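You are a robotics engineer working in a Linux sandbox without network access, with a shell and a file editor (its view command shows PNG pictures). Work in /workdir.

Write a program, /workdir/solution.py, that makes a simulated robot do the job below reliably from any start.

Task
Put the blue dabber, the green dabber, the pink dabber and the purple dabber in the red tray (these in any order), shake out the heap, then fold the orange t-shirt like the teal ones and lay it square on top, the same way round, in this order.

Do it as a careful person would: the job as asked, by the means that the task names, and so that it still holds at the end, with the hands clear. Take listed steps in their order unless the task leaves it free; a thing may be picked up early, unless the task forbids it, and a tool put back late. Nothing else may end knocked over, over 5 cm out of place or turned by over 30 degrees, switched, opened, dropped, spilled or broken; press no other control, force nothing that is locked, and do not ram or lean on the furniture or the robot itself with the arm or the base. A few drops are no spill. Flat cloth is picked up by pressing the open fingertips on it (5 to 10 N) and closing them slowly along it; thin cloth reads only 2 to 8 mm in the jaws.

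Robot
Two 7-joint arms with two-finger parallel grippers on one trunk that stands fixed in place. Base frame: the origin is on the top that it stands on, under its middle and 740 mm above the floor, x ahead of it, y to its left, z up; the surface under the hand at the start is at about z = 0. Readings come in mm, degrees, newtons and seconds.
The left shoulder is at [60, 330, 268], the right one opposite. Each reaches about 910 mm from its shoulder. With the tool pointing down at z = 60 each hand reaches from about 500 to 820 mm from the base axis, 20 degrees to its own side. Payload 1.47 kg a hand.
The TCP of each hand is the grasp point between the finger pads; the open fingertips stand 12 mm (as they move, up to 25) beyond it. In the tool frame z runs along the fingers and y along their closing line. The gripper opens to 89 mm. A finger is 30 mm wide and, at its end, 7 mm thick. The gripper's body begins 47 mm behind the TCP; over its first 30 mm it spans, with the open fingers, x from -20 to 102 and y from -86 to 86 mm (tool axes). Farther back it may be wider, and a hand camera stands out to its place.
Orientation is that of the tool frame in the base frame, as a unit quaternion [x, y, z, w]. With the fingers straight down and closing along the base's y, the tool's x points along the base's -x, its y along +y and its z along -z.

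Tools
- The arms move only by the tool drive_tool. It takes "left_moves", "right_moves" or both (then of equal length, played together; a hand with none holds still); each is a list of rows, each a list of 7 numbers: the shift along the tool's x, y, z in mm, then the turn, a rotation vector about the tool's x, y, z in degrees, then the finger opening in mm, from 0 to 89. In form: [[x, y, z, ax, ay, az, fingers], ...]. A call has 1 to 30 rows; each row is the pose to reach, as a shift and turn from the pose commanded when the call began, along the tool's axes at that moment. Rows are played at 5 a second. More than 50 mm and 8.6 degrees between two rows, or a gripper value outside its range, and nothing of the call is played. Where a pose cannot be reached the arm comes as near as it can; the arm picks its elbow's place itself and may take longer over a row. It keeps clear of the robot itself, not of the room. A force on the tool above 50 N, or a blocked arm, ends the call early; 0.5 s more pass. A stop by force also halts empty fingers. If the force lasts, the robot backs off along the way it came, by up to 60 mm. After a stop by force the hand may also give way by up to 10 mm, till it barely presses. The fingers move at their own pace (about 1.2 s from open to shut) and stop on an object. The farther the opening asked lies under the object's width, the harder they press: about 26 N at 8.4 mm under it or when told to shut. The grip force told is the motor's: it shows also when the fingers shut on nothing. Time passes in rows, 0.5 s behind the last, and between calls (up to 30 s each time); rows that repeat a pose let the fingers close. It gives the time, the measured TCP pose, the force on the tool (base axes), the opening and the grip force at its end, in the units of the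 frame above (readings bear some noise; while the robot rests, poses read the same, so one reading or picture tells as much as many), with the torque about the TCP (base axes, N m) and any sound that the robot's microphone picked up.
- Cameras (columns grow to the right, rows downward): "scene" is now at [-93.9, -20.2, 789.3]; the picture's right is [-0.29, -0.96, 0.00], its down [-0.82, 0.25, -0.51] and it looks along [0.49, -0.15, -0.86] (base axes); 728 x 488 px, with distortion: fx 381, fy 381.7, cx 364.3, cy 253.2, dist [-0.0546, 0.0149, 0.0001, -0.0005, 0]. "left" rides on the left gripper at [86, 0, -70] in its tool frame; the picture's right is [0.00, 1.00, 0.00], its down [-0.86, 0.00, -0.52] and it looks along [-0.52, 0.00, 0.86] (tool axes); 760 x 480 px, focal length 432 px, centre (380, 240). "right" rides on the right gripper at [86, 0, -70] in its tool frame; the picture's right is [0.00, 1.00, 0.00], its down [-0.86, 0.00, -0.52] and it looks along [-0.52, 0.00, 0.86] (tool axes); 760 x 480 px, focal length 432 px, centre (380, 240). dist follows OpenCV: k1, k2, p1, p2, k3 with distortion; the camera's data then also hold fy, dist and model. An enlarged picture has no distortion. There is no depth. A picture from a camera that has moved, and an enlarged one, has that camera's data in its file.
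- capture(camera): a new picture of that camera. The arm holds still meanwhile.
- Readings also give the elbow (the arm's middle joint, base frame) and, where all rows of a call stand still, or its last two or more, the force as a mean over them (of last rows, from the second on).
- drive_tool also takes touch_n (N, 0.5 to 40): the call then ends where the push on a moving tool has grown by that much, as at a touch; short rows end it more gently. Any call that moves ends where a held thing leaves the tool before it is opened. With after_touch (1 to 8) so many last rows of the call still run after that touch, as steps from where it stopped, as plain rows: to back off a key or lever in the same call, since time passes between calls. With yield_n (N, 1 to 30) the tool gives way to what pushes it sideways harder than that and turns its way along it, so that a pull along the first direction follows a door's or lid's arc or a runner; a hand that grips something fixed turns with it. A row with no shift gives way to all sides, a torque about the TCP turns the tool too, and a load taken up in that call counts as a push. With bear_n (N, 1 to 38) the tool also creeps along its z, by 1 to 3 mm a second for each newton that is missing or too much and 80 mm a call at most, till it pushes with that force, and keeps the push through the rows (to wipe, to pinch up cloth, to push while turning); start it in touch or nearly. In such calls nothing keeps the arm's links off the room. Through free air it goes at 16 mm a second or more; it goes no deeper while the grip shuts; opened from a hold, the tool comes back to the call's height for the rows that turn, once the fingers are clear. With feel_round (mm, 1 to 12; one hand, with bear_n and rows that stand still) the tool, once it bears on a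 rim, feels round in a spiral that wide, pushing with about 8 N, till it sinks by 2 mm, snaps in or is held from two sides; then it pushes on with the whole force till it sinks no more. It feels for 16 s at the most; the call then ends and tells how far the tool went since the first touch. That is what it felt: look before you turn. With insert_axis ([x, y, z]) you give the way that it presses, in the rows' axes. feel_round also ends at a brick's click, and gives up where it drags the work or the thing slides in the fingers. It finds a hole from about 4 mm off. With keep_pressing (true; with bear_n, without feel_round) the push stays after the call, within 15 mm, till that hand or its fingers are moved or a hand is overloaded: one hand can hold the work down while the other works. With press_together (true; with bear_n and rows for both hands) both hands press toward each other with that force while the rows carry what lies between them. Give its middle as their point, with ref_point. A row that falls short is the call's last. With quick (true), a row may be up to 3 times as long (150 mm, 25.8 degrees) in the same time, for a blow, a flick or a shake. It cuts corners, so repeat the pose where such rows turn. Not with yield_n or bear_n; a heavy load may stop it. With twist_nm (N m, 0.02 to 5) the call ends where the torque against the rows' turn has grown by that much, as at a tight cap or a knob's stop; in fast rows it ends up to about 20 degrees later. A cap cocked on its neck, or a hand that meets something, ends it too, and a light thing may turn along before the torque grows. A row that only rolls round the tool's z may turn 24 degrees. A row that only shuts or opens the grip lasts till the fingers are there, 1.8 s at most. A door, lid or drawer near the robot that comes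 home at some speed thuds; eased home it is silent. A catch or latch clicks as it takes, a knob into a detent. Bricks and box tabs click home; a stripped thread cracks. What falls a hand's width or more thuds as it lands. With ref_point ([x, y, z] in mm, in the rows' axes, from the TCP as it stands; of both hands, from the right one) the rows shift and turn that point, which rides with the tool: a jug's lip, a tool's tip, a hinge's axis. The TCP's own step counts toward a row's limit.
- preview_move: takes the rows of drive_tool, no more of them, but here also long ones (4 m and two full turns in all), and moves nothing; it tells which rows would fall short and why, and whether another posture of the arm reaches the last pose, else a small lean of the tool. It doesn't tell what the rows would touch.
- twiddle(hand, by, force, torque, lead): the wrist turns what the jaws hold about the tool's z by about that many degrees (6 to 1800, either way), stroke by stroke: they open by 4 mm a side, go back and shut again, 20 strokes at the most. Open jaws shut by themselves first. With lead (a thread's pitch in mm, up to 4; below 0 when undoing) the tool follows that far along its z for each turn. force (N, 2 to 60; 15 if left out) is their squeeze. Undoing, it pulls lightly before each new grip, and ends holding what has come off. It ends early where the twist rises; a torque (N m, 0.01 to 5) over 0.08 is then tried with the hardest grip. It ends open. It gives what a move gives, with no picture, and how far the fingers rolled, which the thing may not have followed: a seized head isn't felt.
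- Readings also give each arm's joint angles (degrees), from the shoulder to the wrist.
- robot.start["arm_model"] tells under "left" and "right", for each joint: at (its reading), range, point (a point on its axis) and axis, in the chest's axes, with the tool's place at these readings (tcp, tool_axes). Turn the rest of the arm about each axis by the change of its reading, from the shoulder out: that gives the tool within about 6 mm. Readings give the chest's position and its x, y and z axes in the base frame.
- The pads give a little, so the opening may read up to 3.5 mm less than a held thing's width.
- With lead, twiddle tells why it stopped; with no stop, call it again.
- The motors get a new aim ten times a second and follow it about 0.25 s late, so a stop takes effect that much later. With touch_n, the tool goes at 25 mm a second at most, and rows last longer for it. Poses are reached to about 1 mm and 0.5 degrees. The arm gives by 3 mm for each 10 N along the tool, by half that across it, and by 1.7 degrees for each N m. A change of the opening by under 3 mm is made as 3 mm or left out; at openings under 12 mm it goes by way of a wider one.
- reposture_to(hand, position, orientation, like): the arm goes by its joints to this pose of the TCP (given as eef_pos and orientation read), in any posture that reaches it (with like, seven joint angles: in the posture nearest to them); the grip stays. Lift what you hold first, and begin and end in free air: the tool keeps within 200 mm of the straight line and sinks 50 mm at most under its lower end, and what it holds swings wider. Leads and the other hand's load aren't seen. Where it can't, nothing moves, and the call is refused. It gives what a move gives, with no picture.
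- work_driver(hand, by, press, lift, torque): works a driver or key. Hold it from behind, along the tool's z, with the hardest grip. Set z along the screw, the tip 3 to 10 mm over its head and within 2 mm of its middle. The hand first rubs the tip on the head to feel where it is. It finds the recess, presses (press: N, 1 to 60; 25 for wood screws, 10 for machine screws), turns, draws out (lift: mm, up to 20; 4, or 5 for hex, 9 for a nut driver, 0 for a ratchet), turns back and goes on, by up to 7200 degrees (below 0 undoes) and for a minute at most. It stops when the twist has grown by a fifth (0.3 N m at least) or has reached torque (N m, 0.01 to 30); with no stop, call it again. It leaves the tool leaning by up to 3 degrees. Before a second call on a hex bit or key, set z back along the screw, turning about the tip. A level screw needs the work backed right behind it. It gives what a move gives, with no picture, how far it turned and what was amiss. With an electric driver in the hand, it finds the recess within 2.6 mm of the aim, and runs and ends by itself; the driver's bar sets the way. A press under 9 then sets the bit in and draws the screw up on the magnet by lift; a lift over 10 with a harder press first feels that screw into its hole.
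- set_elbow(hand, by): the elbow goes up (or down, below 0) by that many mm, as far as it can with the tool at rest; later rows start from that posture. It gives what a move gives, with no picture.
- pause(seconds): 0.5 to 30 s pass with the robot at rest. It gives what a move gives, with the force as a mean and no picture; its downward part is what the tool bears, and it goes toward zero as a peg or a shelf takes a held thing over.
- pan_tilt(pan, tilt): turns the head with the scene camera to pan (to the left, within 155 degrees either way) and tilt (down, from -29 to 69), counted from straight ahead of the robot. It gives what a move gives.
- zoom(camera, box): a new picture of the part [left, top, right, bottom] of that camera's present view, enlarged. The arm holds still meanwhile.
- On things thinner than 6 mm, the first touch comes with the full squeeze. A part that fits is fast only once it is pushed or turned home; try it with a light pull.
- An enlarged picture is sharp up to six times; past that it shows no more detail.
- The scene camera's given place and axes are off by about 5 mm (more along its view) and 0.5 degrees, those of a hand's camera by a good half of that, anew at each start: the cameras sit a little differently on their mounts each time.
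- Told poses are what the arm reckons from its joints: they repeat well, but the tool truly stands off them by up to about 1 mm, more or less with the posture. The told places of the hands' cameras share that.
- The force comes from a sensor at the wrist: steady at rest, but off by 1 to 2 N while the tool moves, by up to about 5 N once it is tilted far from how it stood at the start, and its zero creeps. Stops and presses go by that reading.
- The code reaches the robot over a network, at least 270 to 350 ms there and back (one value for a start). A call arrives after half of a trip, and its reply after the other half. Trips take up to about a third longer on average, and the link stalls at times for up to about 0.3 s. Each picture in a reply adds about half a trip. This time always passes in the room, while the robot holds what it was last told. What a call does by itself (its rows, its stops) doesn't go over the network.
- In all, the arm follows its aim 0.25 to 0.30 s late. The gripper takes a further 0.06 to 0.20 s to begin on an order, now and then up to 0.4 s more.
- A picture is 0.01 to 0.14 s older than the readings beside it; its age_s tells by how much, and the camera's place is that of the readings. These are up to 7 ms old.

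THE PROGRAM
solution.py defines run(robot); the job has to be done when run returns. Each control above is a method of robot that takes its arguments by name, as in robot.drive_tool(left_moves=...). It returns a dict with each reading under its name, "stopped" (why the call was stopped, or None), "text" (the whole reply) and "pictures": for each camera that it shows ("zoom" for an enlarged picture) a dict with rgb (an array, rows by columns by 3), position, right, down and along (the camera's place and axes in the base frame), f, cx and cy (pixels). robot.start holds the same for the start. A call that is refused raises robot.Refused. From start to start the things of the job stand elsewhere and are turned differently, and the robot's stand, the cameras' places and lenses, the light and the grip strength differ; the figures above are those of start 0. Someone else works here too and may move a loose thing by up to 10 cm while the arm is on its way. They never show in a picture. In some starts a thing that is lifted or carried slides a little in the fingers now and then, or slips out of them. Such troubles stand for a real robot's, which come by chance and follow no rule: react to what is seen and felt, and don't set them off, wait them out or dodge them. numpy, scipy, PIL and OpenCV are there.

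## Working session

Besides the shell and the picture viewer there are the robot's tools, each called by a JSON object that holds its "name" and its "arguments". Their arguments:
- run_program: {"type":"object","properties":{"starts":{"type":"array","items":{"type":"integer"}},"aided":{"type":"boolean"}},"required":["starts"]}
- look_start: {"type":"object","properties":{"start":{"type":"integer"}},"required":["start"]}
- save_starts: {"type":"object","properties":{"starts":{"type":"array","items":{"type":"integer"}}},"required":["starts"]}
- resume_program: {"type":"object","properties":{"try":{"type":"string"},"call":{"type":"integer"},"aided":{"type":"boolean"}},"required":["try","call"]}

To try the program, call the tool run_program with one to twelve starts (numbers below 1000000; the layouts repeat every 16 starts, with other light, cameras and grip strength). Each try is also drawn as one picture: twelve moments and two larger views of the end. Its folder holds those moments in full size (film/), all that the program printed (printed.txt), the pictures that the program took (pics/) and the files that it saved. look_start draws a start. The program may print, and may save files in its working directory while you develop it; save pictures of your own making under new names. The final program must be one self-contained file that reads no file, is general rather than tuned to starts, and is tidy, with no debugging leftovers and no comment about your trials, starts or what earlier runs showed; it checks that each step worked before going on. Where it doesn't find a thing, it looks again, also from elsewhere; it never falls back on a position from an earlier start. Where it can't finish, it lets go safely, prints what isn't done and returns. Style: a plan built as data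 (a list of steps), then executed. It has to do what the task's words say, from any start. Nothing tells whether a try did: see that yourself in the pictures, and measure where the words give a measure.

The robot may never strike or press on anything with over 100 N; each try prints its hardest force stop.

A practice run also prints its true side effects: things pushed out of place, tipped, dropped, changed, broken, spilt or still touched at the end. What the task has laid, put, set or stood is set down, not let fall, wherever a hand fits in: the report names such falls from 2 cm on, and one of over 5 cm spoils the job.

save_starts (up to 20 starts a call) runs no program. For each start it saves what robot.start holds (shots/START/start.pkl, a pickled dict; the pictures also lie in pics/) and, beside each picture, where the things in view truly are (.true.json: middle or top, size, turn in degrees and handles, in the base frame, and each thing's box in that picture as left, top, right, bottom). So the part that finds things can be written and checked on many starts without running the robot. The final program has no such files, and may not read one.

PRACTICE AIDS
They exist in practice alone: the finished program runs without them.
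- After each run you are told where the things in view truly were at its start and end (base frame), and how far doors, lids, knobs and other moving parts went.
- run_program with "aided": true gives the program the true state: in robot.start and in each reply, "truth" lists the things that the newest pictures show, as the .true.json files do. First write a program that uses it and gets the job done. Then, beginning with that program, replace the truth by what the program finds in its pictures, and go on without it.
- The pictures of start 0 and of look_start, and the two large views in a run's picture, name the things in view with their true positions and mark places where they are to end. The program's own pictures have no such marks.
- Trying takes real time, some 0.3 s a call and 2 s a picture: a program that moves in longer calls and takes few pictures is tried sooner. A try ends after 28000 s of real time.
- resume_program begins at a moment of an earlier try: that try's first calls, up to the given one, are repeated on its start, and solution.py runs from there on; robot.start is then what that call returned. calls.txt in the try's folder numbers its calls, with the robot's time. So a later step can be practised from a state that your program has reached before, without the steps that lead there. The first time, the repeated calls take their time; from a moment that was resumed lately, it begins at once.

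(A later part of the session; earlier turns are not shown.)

View /workdir/pics/a.png

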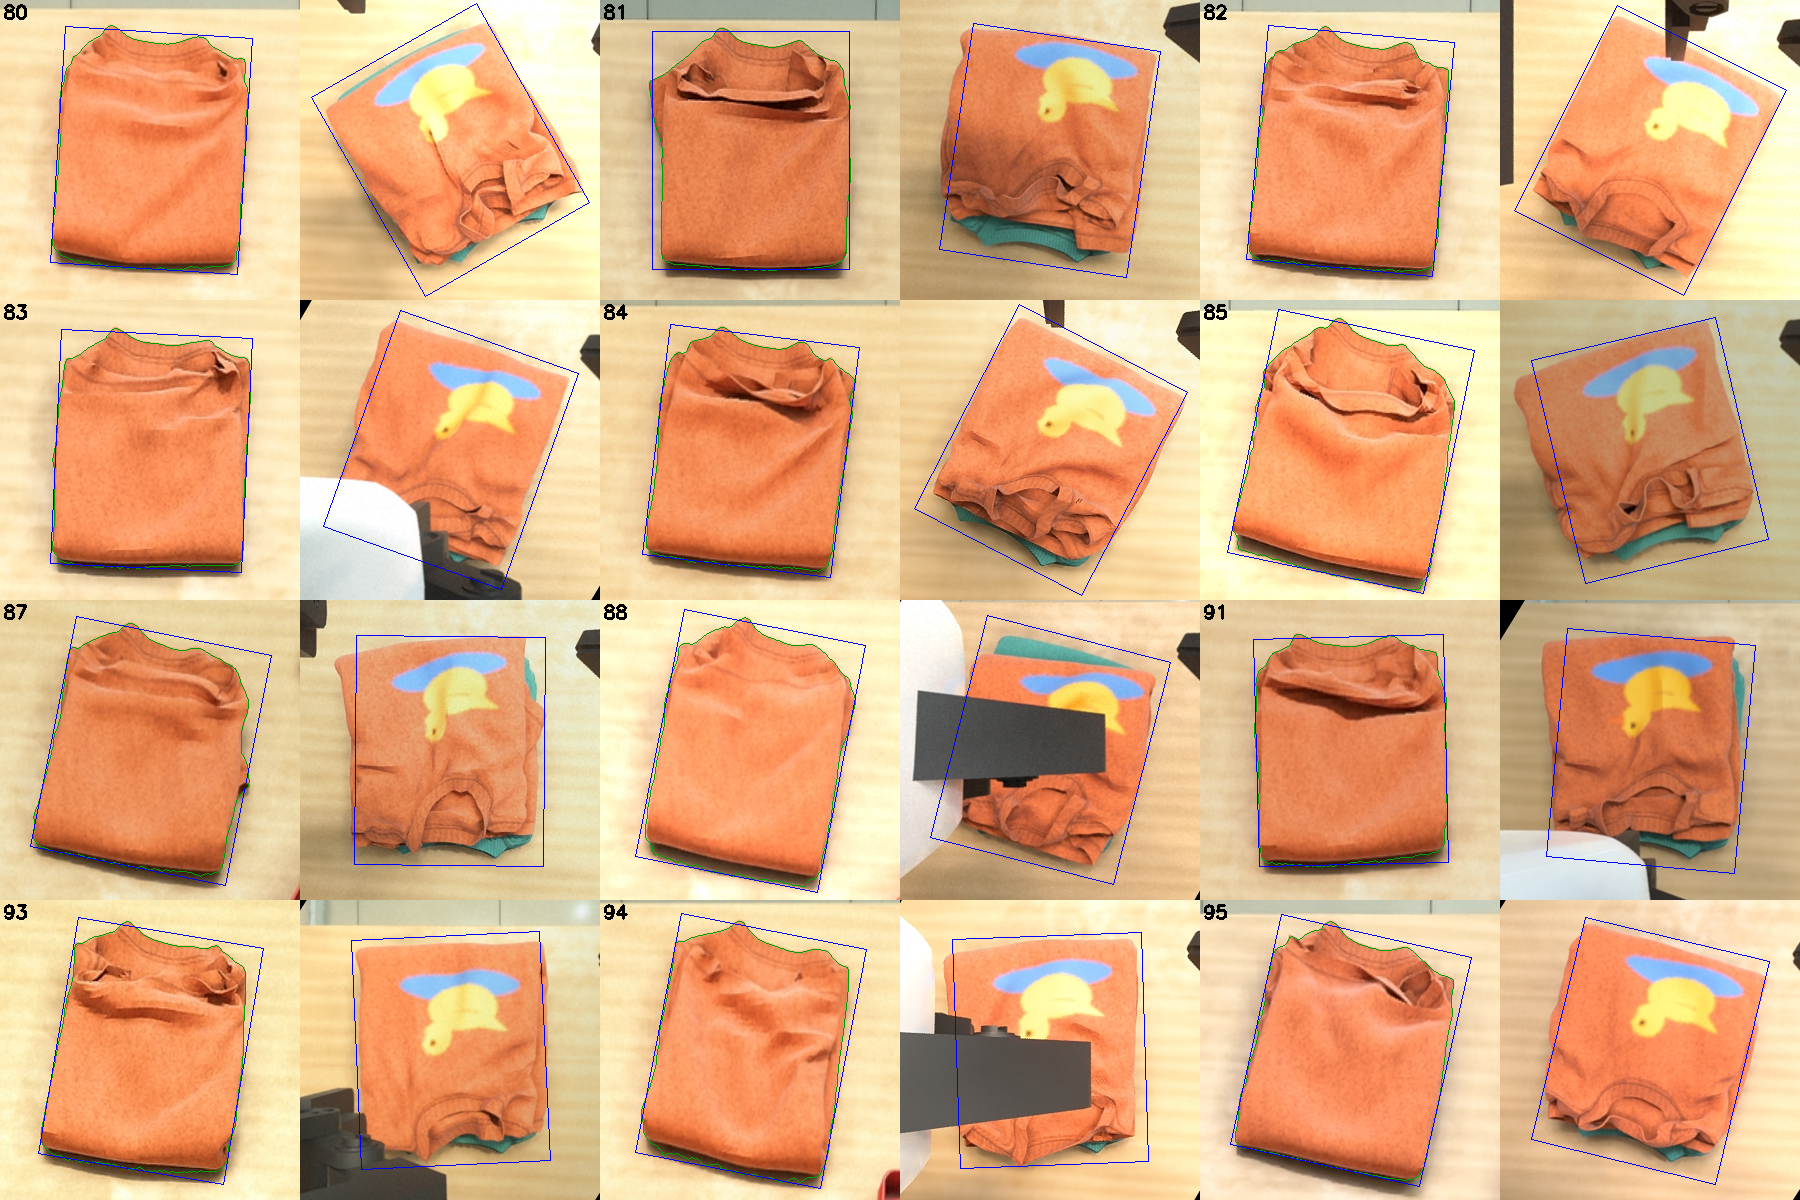

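```bash
cd /workdir && ls && wc -l src/*.py dev/* && cat src/1_base.py src/2_arms.py
```

```text
__pycache__
build.sh
dev
pics
runs
shots
solution.py
src
start0
    78 src/1_base.py
   209 src/2_arms.py
   202 src/3_eyes.py
   147 src/4_survey.py
   184 src/5_dabbers.py
   131 src/6_cloth.py
   289 src/7_shake.py
   196 src/8_fold.py
   100 src/9_plan.py
    77 dev/base.py
    86 dev/cloth0.py
    23 dev/colstat.py
    17 dev/dbg.py
     9 dev/ed.py
     7 dev/fixes.sh
    58 dev/hooks.py
    21 dev/kin.py
     3 dev/lg.sh
    52 dev/lib.py
    25 dev/p1.py
    31 dev/p2.py
    26 dev/p3.py
    42 dev/p4.py
     5 dev/p5.py
    21 dev/p6.py
    30 dev/p7.py
    32 dev/p8.py
    12 dev/res.py
    19 dev/sheet.py
    21 dev/t1.py
    12 dev/t2.py
    17 dev/t3.py
    31 dev/t4.py
     6 dev/undef.py
    25 dev/vis0.py
    23 dev/x0.py
     8 dev/x1.py
    20 dev/x2.py
  2295 total
"""Put four dabbers in the red tray, shake out the orange t-shirt, fold it and lay it on the teal pile.

Lengths are in mm, angles in degrees, places in the base frame. A heading is an angle about the vertical,
counted from straight ahead. The job is the list PLAN at the end of the file; run() works through it.
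"""
from contextlib import suppress
from dataclasses import dataclass, replace
from itertools import combinations, product
from typing import Callable

import cv2
import numpy as np
from scipy import ndimage
from scipy.optimize import least_squares
from scipy.spatial.transform import Rotation

HANDS = ("left", "right")
SIDE = {"left": 1, "right": -1}


class Setback(Exception):
    """Something did not work; the step may be tried again."""


class Disorder(Setback):
    """The shirt does not lie as a step needs it, so the work has to be taken up again further back."""


def unit(heading):
    return np.array([np.cos(np.radians(heading)), np.sin(np.radians(heading))])


def heading_of(vector):
    return float(np.degrees(np.arctan2(vector[1], vector[0])))


def wrap(angle):
    return (angle + 180.0) % 360.0 - 180.0


def norm(vector):
    return float(np.linalg.norm(vector))


def at_height(points, z):
    points = np.asarray(points, float)
    return np.concatenate([points, np.full(points.shape[:-1] + (1,), float(z))], -1)


@dataclass
class Frame:
    """A place on the table with its own axes: along its heading, and across to the left."""
    origin: np.ndarray
    heading: float

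    def axes(self):
        return np.array([unit(self.heading), unit(self.heading + 90)])

    def world(self, local):
        return self.origin + np.asarray(local, float) @ self.axes()

    def local(self, world):
        return (np.asarray(world, float) - self.origin) @ self.axes().T


@dataclass
class Box(Frame):
    """A rectangle round its origin; size is its length along the heading and its width."""
    size: np.ndarray
    height: float = 0.0

    def corners(self, margin=0.0):
        return self.world(np.array([[1, 1], [-1, 1], [-1, -1], [1, -1]]) * (self.size / 2 + margin))

    def distance(self, points):
        """How far points lie outside it; below 0 inside."""
        over = np.abs(self.local(points)) - self.size / 2
        return np.linalg.norm(np.maximum(over, 0), axis=-1) + np.minimum(over.max(-1), 0)


# ---------------------------------------------------------------------------------------------- arms

SHOULDER = {hand: np.array([60.0, 330.0 * side]) for hand, side in SIDE.items()}
SHOULDER_Z = 268.0
UPPER_ARM, FOREARM = 297.7, 351.2
WRIST_OFFSET, WRIST_TO_TIP = 76.0, 272.0
TIP = 25.0              # the nearly shut fingertips stand this far beyond the TCP
FINGER_WIDTH, FINGER_THICKNESS = 30.0, 7.0
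ELBOW_ROOM = 130.0      # kept between an elbow joint and a wall
HOVER = 120.0           # fingertips at this height clear all that stands on the table
FINGERS_DOWN = Rotation.from_quat([0, 1, 0, 0])


@dataclass
class Pose:
    """A hand, told by its fingertips. With yaw 180 the fingers close along y and the camera is on the far side.

    lean tips the fingers away from the shoulder; left out, it is the least that the arm needs there.
    tilt tips them further, by so many degrees toward x and y.
    """
    xy: np.ndarray
    z: float
    yaw: float
    opening: float = 0.0
    lean: float = None
    tilt: tuple = (0.0, 0.0)


def bearing(hand, xy):
    return heading_of(np.asarray(xy[:2]) - SHOULDER[hand])


def roll(hand, xy, yaw):
    """How far the wrist is rolled from the middle of its range."""
    return yaw - 180.0 - bearing(hand, xy)


def easiest_half_turns(hand, stations):
    """The half turns to add to the yaws of these (xy, yaw) so that the wrist rolls least."""
    return min((-360, -180, 0, 180, 360), key=lambda add: max(abs(roll(hand, xy, yaw + add)) for xy, yaw in stations))


def arm_triangle(hand, tip, lean):
    """For an arm in its upright plane: the wrist's reach and distance, and the upper arm's elevation (radians)."""
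    lean = np.radians(lean)
    reach = norm(tip[:2] - SHOULDER[hand]) - WRIST_TO_TIP * np.sin(lean) - WRIST_OFFSET * np.cos(lean)
    rise = tip[2] - SHOULDER_Z + WRIST_TO_TIP * np.cos(lean) - WRIST_OFFSET * np.sin(lean)
    distance = np.hypot(reach, rise)
    cosine = (UPPER_ARM ** 2 + distance ** 2 - FOREARM ** 2) / (2 * UPPER_ARM * distance)
    return reach, distance, np.arctan2(rise, reach) + np.arccos(np.clip(cosine, -1, 1))


def tool_pose(state):
    """The TCP and its rotation for a state [tip x, y, z, yaw, lean toward x, lean toward y, opening]."""
    turn = (Rotation.from_rotvec([state[5], -state[4], 0], degrees=True)
            * Rotation.from_euler("z", state[3], degrees=True) * FINGERS_DOWN)
    return state[:3] - turn.apply([0, 0, TIP]), turn


class Arms:
    """Moves the hands through poses, leaning them so that the arms reach and the elbows stay off the walls."""

    def __init__(self, robot):
        self.robot = robot
        self.reading = robot.start
        self.back_wall = min(self.reading[hand + "_elbow"][0] for hand in HANDS) - ELBOW_ROOM
        self.side_wall = SHOULDER["left"][1] + 2 * ELBOW_ROOM
        self.aim = {hand: self.measured(hand, self.width(hand)) for hand in HANDS}

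    def width(self, hand):
        return self.reading[hand + "_gripper_width"]

    def tip(self, hand):
        return self.aim[hand][:3].copy()

    def pose(self, hand, **changes):
        state = self.aim[hand]
        return Pose(**{"xy": state[:2].copy(), "z": state[2], "yaw": state[3], "opening": state[6], **changes})

    def measured(self, hand, opening):
        turn = Rotation.from_quat(self.reading[hand + "_orientation"])
        fingers = turn.apply([0, 0, 1])
        tip = np.array(self.reading[hand + "_eef_pos"]) + TIP * fingers
        lean = unit(heading_of(fingers)) * np.degrees(np.arctan2(norm(fingers[:2]), -fingers[2]))
        upright = Rotation.from_rotvec([-lean[1], lean[0], 0], degrees=True) * turn
        rolled = wrap(roll(hand, tip, heading_of(upright.apply([0, 1, 0])) - 90))
        return np.array([*tip, rolled + 180 + bearing(hand, tip), *lean, opening])

    def least_lean(self, hand, tip):
        leans = np.arange(-45, 65, 0.25)
        reach, distance, elevation = arm_triangle(hand, tip, leans)
        behind = -1.1 * UPPER_ARM * np.cos(elevation)       # in any direction, for the arm swings its elbow freely
        room = min(SHOULDER[hand][0] - self.back_wall, self.side_wall - SHOULDER[hand][1]) - ELBOW_ROOM
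        excess = [distance - 622, 146 - distance, 120 - reach, behind - room]
        crowded = max(290 - norm(tip[:2] - SHOULDER[hand] * [1, -1]), 0) * np.clip((tip[2] - 130) / 130, 0, 1)
        wished = min(0.3 * crowded, 30)                     # keeps the wrist off the other upper arm
        return leans[np.argmin(10 * np.maximum(excess, 0).sum(0) + np.abs(leans - wished))]

    def lean_vector(self, hand, tip, lean=None):
        return unit(bearing(hand, tip)) * (self.least_lean(hand, tip) if lean is None else lean)

    def state(self, hand, pose):
        """The state for a pose, raised if a corner of the leaning fingers would touch the table."""
        tip = at_height(pose.xy, pose.z)
        state = np.array([*tip, pose.yaw, *self.lean_vector(hand, tip, pose.lean) + pose.tilt, pose.opening])
        droop = np.abs(tool_pose(state)[1].as_matrix()[2, :2]) @ [FINGER_WIDTH / 2, pose.opening / 2 + FINGER_THICKNESS]
        state[2] = max(pose.z, droop + 2)
        return state

    def between(self, hand, first, last, count):
        """count states from first to last; on the way the lean follows what the arm needs."""
        states = np.linspace(first, last, count + 1)
        needed = np.array([self.lean_vector(hand, state[:3]) for state in states])
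        states[:, 4:6] += needed - np.linspace(needed[0], needed[-1], count + 1)
        return states

    def leg(self, start, goal, shift, turn):
        """Rows for all hands from one waypoint to the next, none longer than shift and turn."""
        count = 1
        while True:
            states = {hand: self.between(hand, start[hand], goal[hand], count) for hand in goal}
            longest = 0.0
            for rows in states.values():
                tools = [tool_pose(state) for state in rows]
                for (p, r), (q, s) in zip(tools, tools[1:]):
                    longest = max(longest, norm(q - p) / shift, np.degrees((r.inv() * s).magnitude()) / turn)
            if longest <= 1.001 or count >= 60:
                return {hand: list(rows[1:]) for hand, rows in states.items()}
            count = max(count + 1, int(count * longest))

    def move(self, *waypoints, shift=45.0, within=12.0, **options):
        """Drives through waypoints ({hand: Pose}) in rows of at most shift, and has to end within that of the last.

        Tells whether a touch ended it.
        """
        quick = shift > 50
        now = {hand: self.aim[hand] for hand in HANDS if any(hand in way for way in waypoints)}
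        rows = {hand: [] for hand in now}
        for way in waypoints:
            goal = {hand: self.state(hand, way[hand]) if hand in way else now[hand] for hand in now}
            for hand, states in self.leg(now, goal, shift, 20.0 if quick else 8.0).items():
                rows[hand] += states
            now = goal
        if quick:
            options["quick"] = True
        count = len(next(iter(rows.values())))
        return any(self.play({hand: states[i:i + 30] for hand, states in rows.items()}, within, options)
                   for i in range(0, count, 30))

    def play(self, rows, within, options):
        moves = {}
        for hand, states in rows.items():
            origin, turn = tool_pose(self.aim[hand])
            moves[hand + "_moves"] = [
                np.r_[turn.inv().apply(p - origin), (turn.inv() * r).as_rotvec(degrees=True), state[6]].tolist()
                for state, (p, r) in zip(states, map(tool_pose, states))]
        self.reading = self.robot.drive_tool(**moves, **options)
        stopped = self.reading["stopped"]
        off = 0.0
        for hand, states in rows.items():
            measured = self.measured(hand, states[-1][6])
            miss = norm(measured[:3] - states[-1][:3])
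            cut_short = stopped or (miss > 7 and norm(self.reading[hand + "_contact_force"]) < 8)
            self.aim[hand] = measured if cut_short or "bear_n" in options else states[-1]
            off = max(off, miss)
        touched = bool(stopped) and "touch_n" in options and "as much as was asked" in stopped
        if not touched and (stopped or (off > within and "bear_n" not in options)):
            raise Setback(stopped or "a hand fell short of its pose")
        return touched

    def raise_elbows(self):
        """An elbow that has drifted aside in a swing would drift on toward the walls."""
        for hand in HANDS:
            if abs(self.reading[hand + "_joint angles"][2]) > 18:
                self.reading = self.robot.set_elbow(hand=hand, by=200)

    def travel(self, hand, pose):
        """Goes through free air by the joints and arrives with the elbow upright."""
        state = self.state(hand, pose)
        lean = state[4:6] @ unit(bearing(hand, state))
        _, distance, elevation = arm_triangle(hand, state[:3], lean)
        cosine = (UPPER_ARM ** 2 + FOREARM ** 2 - distance ** 2) / (2 * UPPER_ARM * FOREARM)
        shoulder = 79.8 - np.degrees(elevation)
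        elbow = 202.9 - np.degrees(np.arccos(np.clip(cosine, -1, 1)))
        like = [-SIDE[hand] * bearing(hand, state), shoulder, 0, elbow, 0, 180 - shoulder - elbow - lean,
                SIDE[hand] * roll(hand, state, pose.yaw)]
        position, turn = tool_pose(state)
        try:
            self.reading = self.robot.reposture_to(hand=hand, position=position.tolist(),
                                                   orientation=turn.as_quat().tolist(), like=[float(q) for q in like])
        except self.robot.Refused:
            self.move({hand: replace(pose, opening=self.aim[hand][6])})
            return
        state[6] = self.aim[hand][6]
        self.aim[hand] = self.measured(hand, state[6]) if self.reading["stopped"] else state
        if self.reading["stopped"]:
            raise Setback(self.reading["stopped"])

    def park(self, hands=HANDS):
        """Lifts the hands clear and takes them out of the scene camera's view."""
        low = {hand: self.pose(hand, z=HOVER) for hand in hands if self.tip(hand)[2] < HOVER - 10}
        if low:
            self.move(low)
        for hand in sorted(hands, key=lambda hand: -self.tip(hand)[0]):
            rest = Pose(SHOULDER[hand] + [370, 50 * SIDE[hand]], 270, 180)
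            if norm(self.tip(hand) - at_height(rest.xy, rest.z)) > 5:
                self.travel(hand, rest)
```

```bash
cd /workdir && cat src/8_fold.py
```

```text
# ------------------------------------------------------------------------------------------- folding

HEM_SHORT = 42.0                        # the hem is laid short of the collar, for it slides up as the packet turns over
PACKET_BITE, PACKET_INSET, PACKET_DIP = 56.0, 30.0, 7.0
LIFT_SKEW, LAY_SKEW = 15.0, -22.0
SPREAD = 3.0
HALF_BITE, HALF_MODE = 30.0, 0
CARRY_Z = 265.0


def see_flat_shirt(job, folded=()):
    cloth = see_shirt(job)
    shirt = flat_shirt(cloth, job.heading, folded)
    if not shirt:
        draw("bad", cloth.map, cloth.mask)  #DEV
        raise Disorder("the shirt does not lie straight and flat")
    job.heading = shirt.heading
    return cloth, shirt


def fold_side(job, side, folded):
    """Folds one side in with its sleeve: one hand takes it near the hem, the other at the sleeve.

    The first fold keeps its distance from the collar, the second from the first.
    """
    arms = job.arms
    cloth, shirt = see_flat_shirt(job, folded)
    outward = shirt.heading + 90 * side
    local = shirt.local(cloth.points)
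    collar = np.percentile(local[local[:, 0] > local[:, 0].max() - 26, 1], [1, 99]).mean()
    grips, creases = {}, {}
    for hand, along, bite in (("left", 50, 22), ("right", SHIRT_LENGTH - 108, 30)):
        middle = shirt.world([along, 0])
        xy = middle + (cloth.edge(middle, outward) - bite) * unit(outward)
        grips[hand] = Grip(xy, outward, 180 + shirt.heading, 36).make_room(job, outward + 180, 70)
        aside = STRIP_WIDTH / 2 - cloth.edge(middle, outward + 180, 40) if folded else side * collar * along / SHIRT_LENGTH
        creases[hand] = STRIP_WIDTH / 2 - 1.5 + np.clip(aside, -12, 12)
    draw("side", cloth.map, cloth.mask, [], [g.xy for g in grips.values()]); note("creases", creases)  #DEV
    pinch(job, cloth, grips, z=5)

    def poses(turn, rise, opening=0, further=0):
        """The flap turned over by an angle."""
        result = {}
        for hand, grip in grips.items():
            along, across = shirt.local(grip.xy)
            flap = side * across - creases[hand]
            across = creases[hand] + 4 + (flap - 4) * np.cos(turn) - further
            result[hand] = Pose(shirt.world([along, side * across]), rise + 0.8 * flap * np.sin(turn), grip.yaw, opening)
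        return result

    arms.move(*[poses(turn, 3 + 3 * turn) for turn in np.linspace(0, np.pi, 9)[1:]])
    check_hold(arms)
    arms.move(*[poses(np.pi, 14, 20, 6)] * 3)
    arms.move(poses(np.pi, 16, 20, 34), poses(np.pi, 70, 20, 42), shift=15)


def fold_in_half(job):
    """Takes the strip by its hem and lays that over the sleeves, which stay where they are."""
    arms = job.arms
    cloth, strip = see_flat_shirt(job, (1, -1))
    back, bite = strip.heading + 180, HALF_BITE
    lower, upper = ([side * cloth.edge(strip.world([along, 0]), strip.heading + 90 * side, 20) for side in (1, -1)]
                    for along in (50, SHIRT_LENGTH - 90))
    top = np.percentile(strip.local(cloth.points)[:, 0], 99.8)
    grips = {}
    for (hand, side), border in zip(SIDE.items(), lower):
        start = strip.world([100, border - 28 * side])
        grips[hand] = Grip(start + (cloth.edge(start, back) - bite) * unit(back), back - 20 * side, back + 70 * side, bite + 16)
    draw("half", cloth.map, cloth.mask, [], [g.xy for g in grips.values()])  #DEV
    hems = {hand: strip.local(grip.xy)[0] - bite for hand, grip in grips.items()}
    pinch(job, cloth, grips, z=6)

    def poses(share, z, opening=0, further=0):
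        result = {}
        for hand, grip in grips.items():
            along = strip.local(grip.xy)[0]
            way = np.array([top - HEM_SHORT + hems[hand] - 2 * along, np.mean(upper) - np.mean(lower)])
            result[hand] = Pose(grip.xy + (share * way + [further, 0]) @ strip.axes(), z,
                                grip.yaw + 35 * share * SIDE[hand], opening)
        return result

    arms.move(*[poses((1 - np.cos(t)) / 2, 3 + 29 * t / np.pi + 125 * np.sin(t)) for t in np.linspace(0, np.pi, 15)[1:]])
    check_hold(arms)
    if HALF_MODE:
        arms.move(*[poses(1, 32, opening, opening / 2 - 3) for opening in (20, 35, 50, 50)], poses(1, 42, 50, 34), poses(1, 80, 50, 50), shift=15)
    else:
        arms.move(*[poses(1, 33, 30, 10)] * 3, poses(1, 38, 30, 48), poses(1, 80, 30, 54), shift=15)


def measure_packet(cloth, heading, size):
    """The box of the folded shirt, if it is square and about that size."""
    packet = bounding_box(cloth.points, heading, 0.1)
    filled = len(cloth.points) / packet.size.prod()
    note("packet", packet.origin, round(packet.heading, 1), packet.size, "filled", round(100 * filled))  #DEV
    draw("packet", cloth.map, cloth.mask, [packet.corners()])  #DEV
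    if np.abs(packet.size - size).max() > 24 or filled < 0.82:
        raise Disorder("the shirt is not folded neatly")
    return packet


def lift_packet(job):
    """Pinches all layers at the shoulders and lifts the packet till it hangs.

    Gives its box, and where each hand holds it: how far from the fold, and how far from the middle line.
    """
    arms = job.arms
    cloth = see_shirt(job, 10)
    packet = measure_packet(cloth, job.heading, FOLDED_SIZE + [8, 0])
    grips = {}
    for hand, side in SIDE.items():
        start = packet.world([0, side * (packet.size[1] / 2 - PACKET_INSET)])
        grips[hand] = Grip(start, packet.heading + LIFT_SKEW * side, packet.heading + 180 + (90 + LIFT_SKEW) * side,
                           PACKET_BITE + 22, dip=PACKET_DIP)
    ahead = np.mean([cloth.edge(grip.xy, packet.heading) for grip in grips.values()]) - PACKET_BITE
    for grip in grips.values():
        grip.xy = grip.xy + ahead * unit(packet.heading)
    pinch(job, cloth, grips, z=16, force=9, thickness=4)

    def poses(back, z, share=0.0):
        return {hand: replace(grip, xy=grip.xy - back * unit(packet.heading)).pose(z, share * grip.opening)
                for hand, grip in grips.items()}

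    def left_behind(hand):
        now = Map(job.eyes.hand(hand), CLOTH_Z, packet.origin - 200, packet.origin + 200)
        beneath = packet.world(list(product(np.arange(ahead + 15, ahead + 40, 2), SIDE[hand] * np.arange(0, 90, 4))))
        note("left behind", now.sample(now.orange() & ~now.black(), beneath).mean())  #DEV
        draw("lifted", now, now.orange() & ~now.black(), [beneath[[0, 22, -1, -23]]])  #DEV
        return now.sample(now.orange() & ~now.black(), beneath).mean() > 0.3

    arms.move(poses(5, 40), poses(55, 110), poses(55, 110))
    if len(holding(arms)) < 2 or any(map(left_behind, HANDS)):
        arms.move(poses(5, 40), *[poses(0, 16, share) for share in np.linspace(0, 1, 8)], poses(0, 16, 1), poses(0, 60, 1))
        raise Setback("the fingers do not hold all layers")
    arms.move(poses(135, 190), poses(155, CARRY_Z))
    check_hold(arms)
    return packet, {hand: packet.local(grip.xy) + [packet.size[0] / 2, 0] for hand, grip in grips.items()}


def lay_on_pile(job):
    """Carries the hanging packet to the pile's far end and draws it onto the pile, which turns it front up."""
    arms = job.arms
    survey_things(job)
    packet, holds = lift_packet(job)
    drop = np.mean([hold[0] for hold in holds.values()])

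    def poses(place, ahead, z, opening=0):
        """The hands as they would hold the packet if it lay front up at that place, but further ahead."""
        return {hand: Pose(place.world([FOLDED_SIZE[0] / 2 - fold + ahead, across + SPREAD * SIDE[hand]]), z,
                           place.heading + 180 + (90 + LAY_SKEW) * SIDE[hand], opening)
                for hand, (fold, across) in holds.items()}

    for _ in range(3):
        pile, start = job.pile, packet.world([-FOLDED_SIZE[0], 0])
        way = [poses(Frame(start + k * (pile.origin - start), packet.heading + k * (pile.heading - packet.heading)),
                     drop + 20, CARRY_Z) for k in np.linspace(0, 1, 7)]
        arms.move(*way[1:])
        check_hold(arms)
        if not pile_has_moved(job):
            break
        arms.move(*way[-2::-1])
        find_pile(job)
    else:
        raise Setback("the pile does not stay in place")
    arms.raise_elbows()
    low = PILE_HEIGHT + 17
    arms.move(poses(pile, drop + 20, low + drop), poses(pile, 24, low + 12), poses(pile, 0, low), shift=25)
    arms.move(*[poses(pile, 6 - opening / 2, low, opening) for opening in (20, 32, 44, 56, 64, 64)])
    arms.move(poses(pile, -36, low + 24, 64), poses(pile, -44, HOVER + 20, 64), shift=15)


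def look_down(job, xy, z):
    """A map of a place from a hand's camera that is held straight above it."""
    hand = max(HANDS, key=lambda hand: norm(xy - SHOULDER[hand]))
    job.arms.park([other for other in HANDS if other != hand])
    toward = bearing(hand, xy)
    reach = min(norm(xy - SHOULDER[hand]) - 35, 760)
    above = Pose(SHOULDER[hand] + reach * unit(toward), 290, 180 + toward, 89, 33)
    job.arms.travel(hand, above)
    job.arms.move({hand: above})
    return Map(job.eyes.hand(hand), z, xy - 190, xy + 190)


def check_pile(job):
    """The shirt has to lie within the pile's edges, with its print in the middle at the fold."""
    pile = job.pile
    cloth = Cloth(look_down(job, pile.origin, PILE_HEIGHT + 12))
    draw("pile", cloth.map, None, [pile.corners()])  #DEV
    job.arms.park()
    job.eyes.zoom(pile.origin - 150, pile.origin + 150, 50)  #DEV
    packet = measure_packet(cloth, pile.heading, FOLDED_SIZE)
    water = pile.local(cloth.map.points(cloth.map.named("blue") & cloth.mask)).mean(0) if cloth.shows_print else (0, 0)
    note("final", pile.local(packet.corners()) - pile.local(pile.corners()), "water", water)  #DEV
    if np.abs(pile.local(packet.corners()) - pile.local(pile.corners())).max() > 24 or water[0] < 50 or abs(water[1]) > 22:
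        raise Disorder("the shirt does not lie square on the pile")
```

```bash
cd /workdir && cat src/9_plan.py src/6_cloth.py; cat build.sh dev/hooks.py dev/t3.py
```

```text
# ------------------------------------------------------------------------------------------ the plan

@dataclass
class Step:
    name: str
    action: Callable
    arguments: tuple = ()
    tries: int = 4          # in a row
    back_to: str = None     # where to take up the job if they do not help


SHAKE = "shake out the heap and lay the shirt flat"
FRESH_STARTS = 4
UNREADABLE = (ValueError, IndexError, cv2.error)        # raised by measuring a picture that lacks the thing
PLAN = [
    Step("look round", survey_room),
    Step("calibrate the scene camera", calibrate_scene_camera),
    *[Step(f"put the {colour} dabber in the red tray", stow_dabber, (colour,), 6) for colour in DABBERS],
    Step("see that all dabbers are in the tray", check_dabbers),
    Step(SHAKE, shake_out, (), 8),
    Step("fold in the left side", fold_side, (1, ()), 3, SHAKE),
    Step("fold in the right side", fold_side, (-1, (1,)), 3, SHAKE),
    Step("fold the shirt in half", fold_in_half, (), 3, SHAKE),
    Step("lay it on the teal pile", lay_on_pile, (), 3, SHAKE),
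    Step("see that it lies square on the pile", check_pile, (), 2, SHAKE),
    Step("see that the dabbers are still in the tray", check_dabbers),
]


def set_down(job):
    """Brings what the hands hold down to the table: cloth is drawn out along the free lane."""
    arms = job.arms
    full = holding(arms)
    if any(arms.width(hand) > 14 for hand in full):
        arms.move({hand: arms.pose(hand, z=LYING_GRIP_Z) for hand in full}, touch_n=3)
    elif any(arms.tip(hand)[2] > 40 for hand in full):
        arms.move({hand: arms.pose(hand, z=max(arms.tip(hand)[2], CARRY_Z)) for hand in HANDS}, within=60)
        arms.park([hand for hand in HANDS if hand not in full])
        tips = np.array([arms.tip(hand)[:2] for hand in full])
        held = Frame(tips.mean(0), wrap(heading_of(tips[0] - tips[1]) - 90) if len(full) == 2 else 0)
        lane = free_middle(job)

        def poses(ahead, turned, z):
            place = Frame(lane + [ahead, 0], turned * held.heading)
            return {hand: Pose(place.world(held.local(xy)), z, arms.pose(hand).yaw + place.heading - held.heading)
                    for hand, xy in zip(full, tips)}

        arms.move(poses(0, 1, 500), poses(0, 0.5, 500), poses(0, 0, 500), poses(150, 0, 460), poses(-150, 0, 100),
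                  poses(-150, 0, 25))


def open_hands(job):
    arms = job.arms
    arms.move(*[{hand: arms.pose(hand, opening=min(max(arms.width(hand) + 14, 30), 60)) for hand in HANDS}] * 4)


def let_go(job):
    """Sets down what is held, opens the hands and takes them away; each part is tried even if another fails."""
    for part in (set_down, open_hands, lambda job: job.arms.park()):
        try:
            part(job)
        except (Setback, job.arms.robot.Refused) as trouble:
            print(f"while letting go: {trouble}")


def attempt(job, step):
    """Tries a step till it has worked, letting go after each setback. Tells whether it did."""
    for _ in range(step.tries):
        try:
            note("STEP", step.name)  #DEV
            step.action(job, *step.arguments)
            return True
        except (Setback, job.arms.robot.Refused, *UNREADABLE) as trouble:
            print(f"{step.name}: {trouble}")
            note("SETBACK", trouble, "" if isinstance(trouble, Setback) else traceback.format_exc())  #DEV
            let_go(job)
            if isinstance(trouble, Disorder):
                break
    return False


def execute(job, plan):
    names = [step.name for step in plan]
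    index, fresh_starts = 0, 0
    while index < len(plan):
        step = plan[index]
        if attempt(job, step):
            index += 1
        elif step.back_to and fresh_starts < FRESH_STARTS:
            index, fresh_starts = names.index(step.back_to), fresh_starts + 1
        else:
            print("Not done: " + "; ".join(names[index:]))
            return
    print("Done.")


def run(robot):
    execute(Job(robot), PLAN)


# ----------------------------------------------------------------------------- seeing and pinching cloth

CLOTH_Z = 4.0
SHIRT_LENGTH, SHIRT_WIDTH = 440.0, 316.0
STRIP_WIDTH = FOLDED_SIZE[1] - 10       # with both sides folded in; the last fold widens it a little


class Cloth:
    """The orange shirt as a map shows it."""

    def __init__(self, shown):
        self.map = shown
        tray = morph(morph(self.map.named("red"), cv2.MORPH_OPEN, 12), cv2.MORPH_DILATE, 4)
        self.orange = morph(self.map.orange() & ~tray, cv2.MORPH_OPEN, 2)
        printed = self.map.print_yellow() | self.map.named("blue")
        parts = blobs(morph(self.orange, cv2.MORPH_CLOSE, 3), 5000)
        if not parts:
            raise Setback("the orange t-shirt is not in view")
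        hull = np.zeros(printed.shape, np.uint8)
        cv2.fillConvexPoly(hull, cv2.convexHull(np.argwhere(parts[0])[:, ::-1].astype(np.int32)), 1)
        self.mask = blobs(ndimage.binary_fill_holes(morph(parts[0] | printed & (hull > 0), cv2.MORPH_CLOSE, 3)))[0]
        self.points, self.outline = self.map.points(self.mask), self.map.outline(self.mask)
        self.middle = self.points.mean(0)
        self.shows_print = np.count_nonzero(self.map.named("blue") & self.mask) > 400
        self.whole = not (self.mask[[0, -1]].any() or self.mask[:, [0, -1]].any())

    def covers(self, points):
        return self.map.sample(self.mask, points) > 0.5

    def edge(self, start, heading, breadth=10):
        """How far the cloth reaches from start along a heading, in the mean over a strip."""
        local = Frame(start, heading).local(self.points)
        reaches = [local[np.abs(local[:, 1] - across) < 1, 0].max(initial=0) for across in range(-breadth, breadth + 1, 2)]
        return float(np.median(reaches))

    def has_moved(self, eyes):
        """Arms in the way can only hide cloth, so it has moved if some shows where there was none."""
        now = eyes.map(self.map.low, self.map.high, self.map.z)
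        fresh = now.orange() & ~now.black() & ~morph(self.mask | self.orange | self.map.named("red"), cv2.MORPH_DILATE, 6)
        note("fresh", np.count_nonzero(morph(fresh, cv2.MORPH_OPEN, 3)))  #DEV
        return np.count_nonzero(morph(fresh, cv2.MORPH_OPEN, 3)) > 500


def see_shirt(job, z=CLOTH_Z):
    """Looks at the middle of the table, then at all of it, then to either side."""
    job.arms.park()
    middle, table = ((30, -340), (job.far_edge + 30, 340)), ((-100, -750), (job.far_edge + 80, job.arms.side_wall))
    for pan, window in ((0, middle), (0, table), (-40, table), (40, table)):
        job.eyes.face(pan)
        with suppress(Setback):
            cloth = Cloth(job.eyes.map(*window, z))
            if cloth.whole or window is table:
                return cloth
    raise Setback("the orange t-shirt is nowhere to be seen")


def clearance(job, points):
    """How far points are from the things that stand round the shirt."""
    return np.min([box.distance(points) - margin for box, margin in
                   ((job.pile, 8), (job.tray, 0), (job.palette, -5)) if box], axis=0)


@dataclass
class Grip:
    """The inner finger stands on the cloth at xy; the other closes on it from the heading outward.

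    Heights count from the floor that the cloth lies on. dip tips the outer finger down.
    """
    xy: np.ndarray
    outward: float
    yaw: float
    opening: int = 40
    floor: float = 0.0
    dip: float = 0.0

    def pose(self, z, opening):
        outward = unit(self.outward)
        return Pose(self.xy + outward * max(opening, 5) / 2, self.floor + z, self.yaw, opening, tilt=-self.dip * outward)

    def room(self, job):
        footprint = list(product(np.linspace(-14, self.opening + 14, 4), (-20, 0, 20)))
        return clearance(job, Frame(self.xy, self.outward).world(footprint)).min()

    def make_room(self, job, heading, limit):
        """Shifts the grip along a heading till the open fingers are clear of other things."""
        for _ in range(0, int(limit), 2):
            if self.room(job) > 3:
                return self
            self.xy = self.xy + 2 * unit(heading)
        raise Setback("there is no room for the fingers")


def holding(arms):
    return [hand for hand in HANDS if arms.width(hand) > arms.aim[hand][6] + 1.2]


def check_hold(arms, hands=HANDS):
    if set(hands) - set(holding(arms)):
        raise Setback("the fingers do not hold the cloth")


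def pinch(job, cloth, grips, z=6, force=7, hover=HOVER, thickness=2.2):
    """Presses the open fingertips on the cloth and closes them slowly along it; a hand that misses bites deeper."""
    arms = job.arms

    def poses(height, shut=0.0):
        return {hand: grip.pose(height, grip.opening * (1 - shut)) for hand, grip in grips.items()}

    for hand, pose in poses(hover).items():
        arms.travel(hand, pose)
    if cloth.has_moved(job.eyes):
        raise Setback("the shirt has been moved")
    arms.move(poses(hover), poses(hover), poses(z + 55), shift=35)
    for attempt in range(3):
        if attempt:
            arms.move(poses(z + 4), poses(z + 4), poses(z + 4), poses(z + 25))
            for grip in grips.values():
                grip.xy = grip.xy - 8 * unit(grip.outward)
            arms.move(poses(z + 25))
        level = z
        if arms.move(poses(z), touch_n=10):
            level = max(arms.tip(hand)[2] - grip.floor for hand, grip in grips.items())
            if level > z + 14:
                raise Setback("the fingers met something above the cloth")
        arms.move(*[poses(level, shut) for shut in (0, 0, 0, 0.17, 0.35, 0.52, 0.7, 1)], bear_n=min(force + 2 * attempt, 10))
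        grips = {hand: grip for hand, grip in grips.items() if arms.width(hand) < thickness}
        if not grips:
            return
    raise Setback("the fingers do not get hold of the cloth")
#!/bin/bash
# build.sh dev/tN.py : development build
set -e; cd /workdir; cat src/[0-9]*.py dev/hooks.py "$@" > solution.py; python3 -m py_compile solution.py


# ---- development hooks
import os, time, pickle, traceback
np.set_printoptions(suppress=True, precision=1, linewidth=220)
T0 = time.time()
LOG = open("log.txt", "w")
START = int(os.getcwd().split("start")[-1].split("_")[0])
def note(*x):
    print("   ", " ".join(" ".join(str(v) for v in x).split()), file=LOG, flush=True)
COUNT = [0]
def draw(name, m, mask=None, lines=(), dots=(), text=""):
    im = np.ascontiguousarray(m.rgb[..., ::-1])
    if mask is not None:
        cs, _ = cv2.findContours(mask.astype(np.uint8), cv2.RETR_LIST, cv2.CHAIN_APPROX_NONE)
        cv2.drawContours(im, cs, -1, (0, 160, 0), 1)
    for l in lines:
        cv2.polylines(im, [np.round((m.high - np.array(l))[:, ::-1]).astype(np.int32)], True, (255, 0, 0), 1)
    for d in dots:
        cv2.circle(im, tuple(int(v) for v in (m.high - d)[::-1]), 4, (255, 0, 255), -1)
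    cv2.putText(im, text, (3, im.shape[0] - 8), 0, 0.6, (0, 0, 0), 2)
    COUNT[0] += 1
    cv2.imwrite(f"d{COUNT[0]:02d}_{name}.png", im)
def keep(name, obj):
    COUNT[0] += 1
    pickle.dump(obj, open(f"k{COUNT[0]:02d}_{name}.pkl", "wb"))
class Spy:
    def __init__(self, robot):
        self.r, self.start, self.Refused, self.n = robot, robot.start, robot.Refused, 0
        self.truth = robot.start.get("truth")
        self.seen = None
    def __getattr__(self, name):
        def call(**kw):
            self.n += 1
            try:
                r = getattr(self.r, name)(**kw)
            except self.Refused as e:
                print(f"#{self.n} {name} REFUSED {e}", file=LOG, flush=True); raise
            who = [f.name for f in traceback.extract_stack()[:-1] if f.name not in ("move", "play", "<genexpr>", "travel")][-1]
            s = f"#{self.n} {name[:5]} {who}"
            if "left_eef_pos" in r:
                s += f" t={r['time']:.0f}/{time.time() - T0:.0f}"
                for h in HANDS:
                    if h + "_moves" in kw or kw.get("hand") == h:
                        q = r[h + "_joint angles"]
                        s += f" |{h[0]} {np.round(r[h + '_eef_pos']).astype(int).tolist()} w{r[h + '_gripper_width']} F{np.round(r[h + '_contact_force']).astype(int).tolist()} e{np.round(r[h + '_elbow'][:2]).astype(int).tolist()} j{q[2]:.0f},{q[6]:.0f}".replace(", ", ",")
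                s += " " + " / ".join(l[:190] for l in r["text"].split("\n") if not l.startswith(("time", "left_", "right_", "chest", "head pan", "left joints allow", "right joints allow", "hardest press", "stops so far")) and "as much as was asked" not in l)
                if r["stopped"] and "as much as" in r["stopped"]: s += " touch"
            if name not in ("zoom", "capture"): print(s, file=LOG, flush=True)
            if r.get("truth"):
                self.truth = r["truth"]
                for t in r["truth"]:
                    if "orange" in t["name"] and name == "zoom":
                        s = f"truth {np.array(t['own_corners'], int).tolist()} neck {t['neck']} open {t['lies_open']} top {t['top_z']} mid {t['centre']} corners {np.array(t['corners'], int)[:, :2].tolist()}"
                        if s != self.seen: note(s)
                        self.seen = s
            return r
        return call

ROUNDS = 5
FRESH_STARTS = 0
def report(job):
    for t in job.arms.robot.truth or []:
        if "orange" in t["name"]: note("T", job.pile.local(np.array(t["corners"])[:, :2]).round(), "neck", job.pile.local(t["neck"][:2]).round(), t["neck"][2], "own", job.pile.local(np.array(t["own_corners"])[:, :2]).round(), t["top_z"])
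def run(robot):
    global HEM_SHORT, PACKET_BITE, LIFT_SKEW, HALF_MODE
    HALF_MODE = START % 2
    if START // 2 % 2: HEM_SHORT, PACKET_BITE, LIFT_SKEW = 36, 50, 5
    robot = Spy(robot)
    job = Job(robot)
    for s in PLAN[7:]: s.tries = 2
    for s in PLAN[:2]: attempt(job, s)
    keep("fix", (job.eyes.fix, job.far_edge))
    execute(job, PLAN[2:])
    job.eyes.zoom(job.pile.origin - 150, job.pile.origin + 150, 50); report(job)
```

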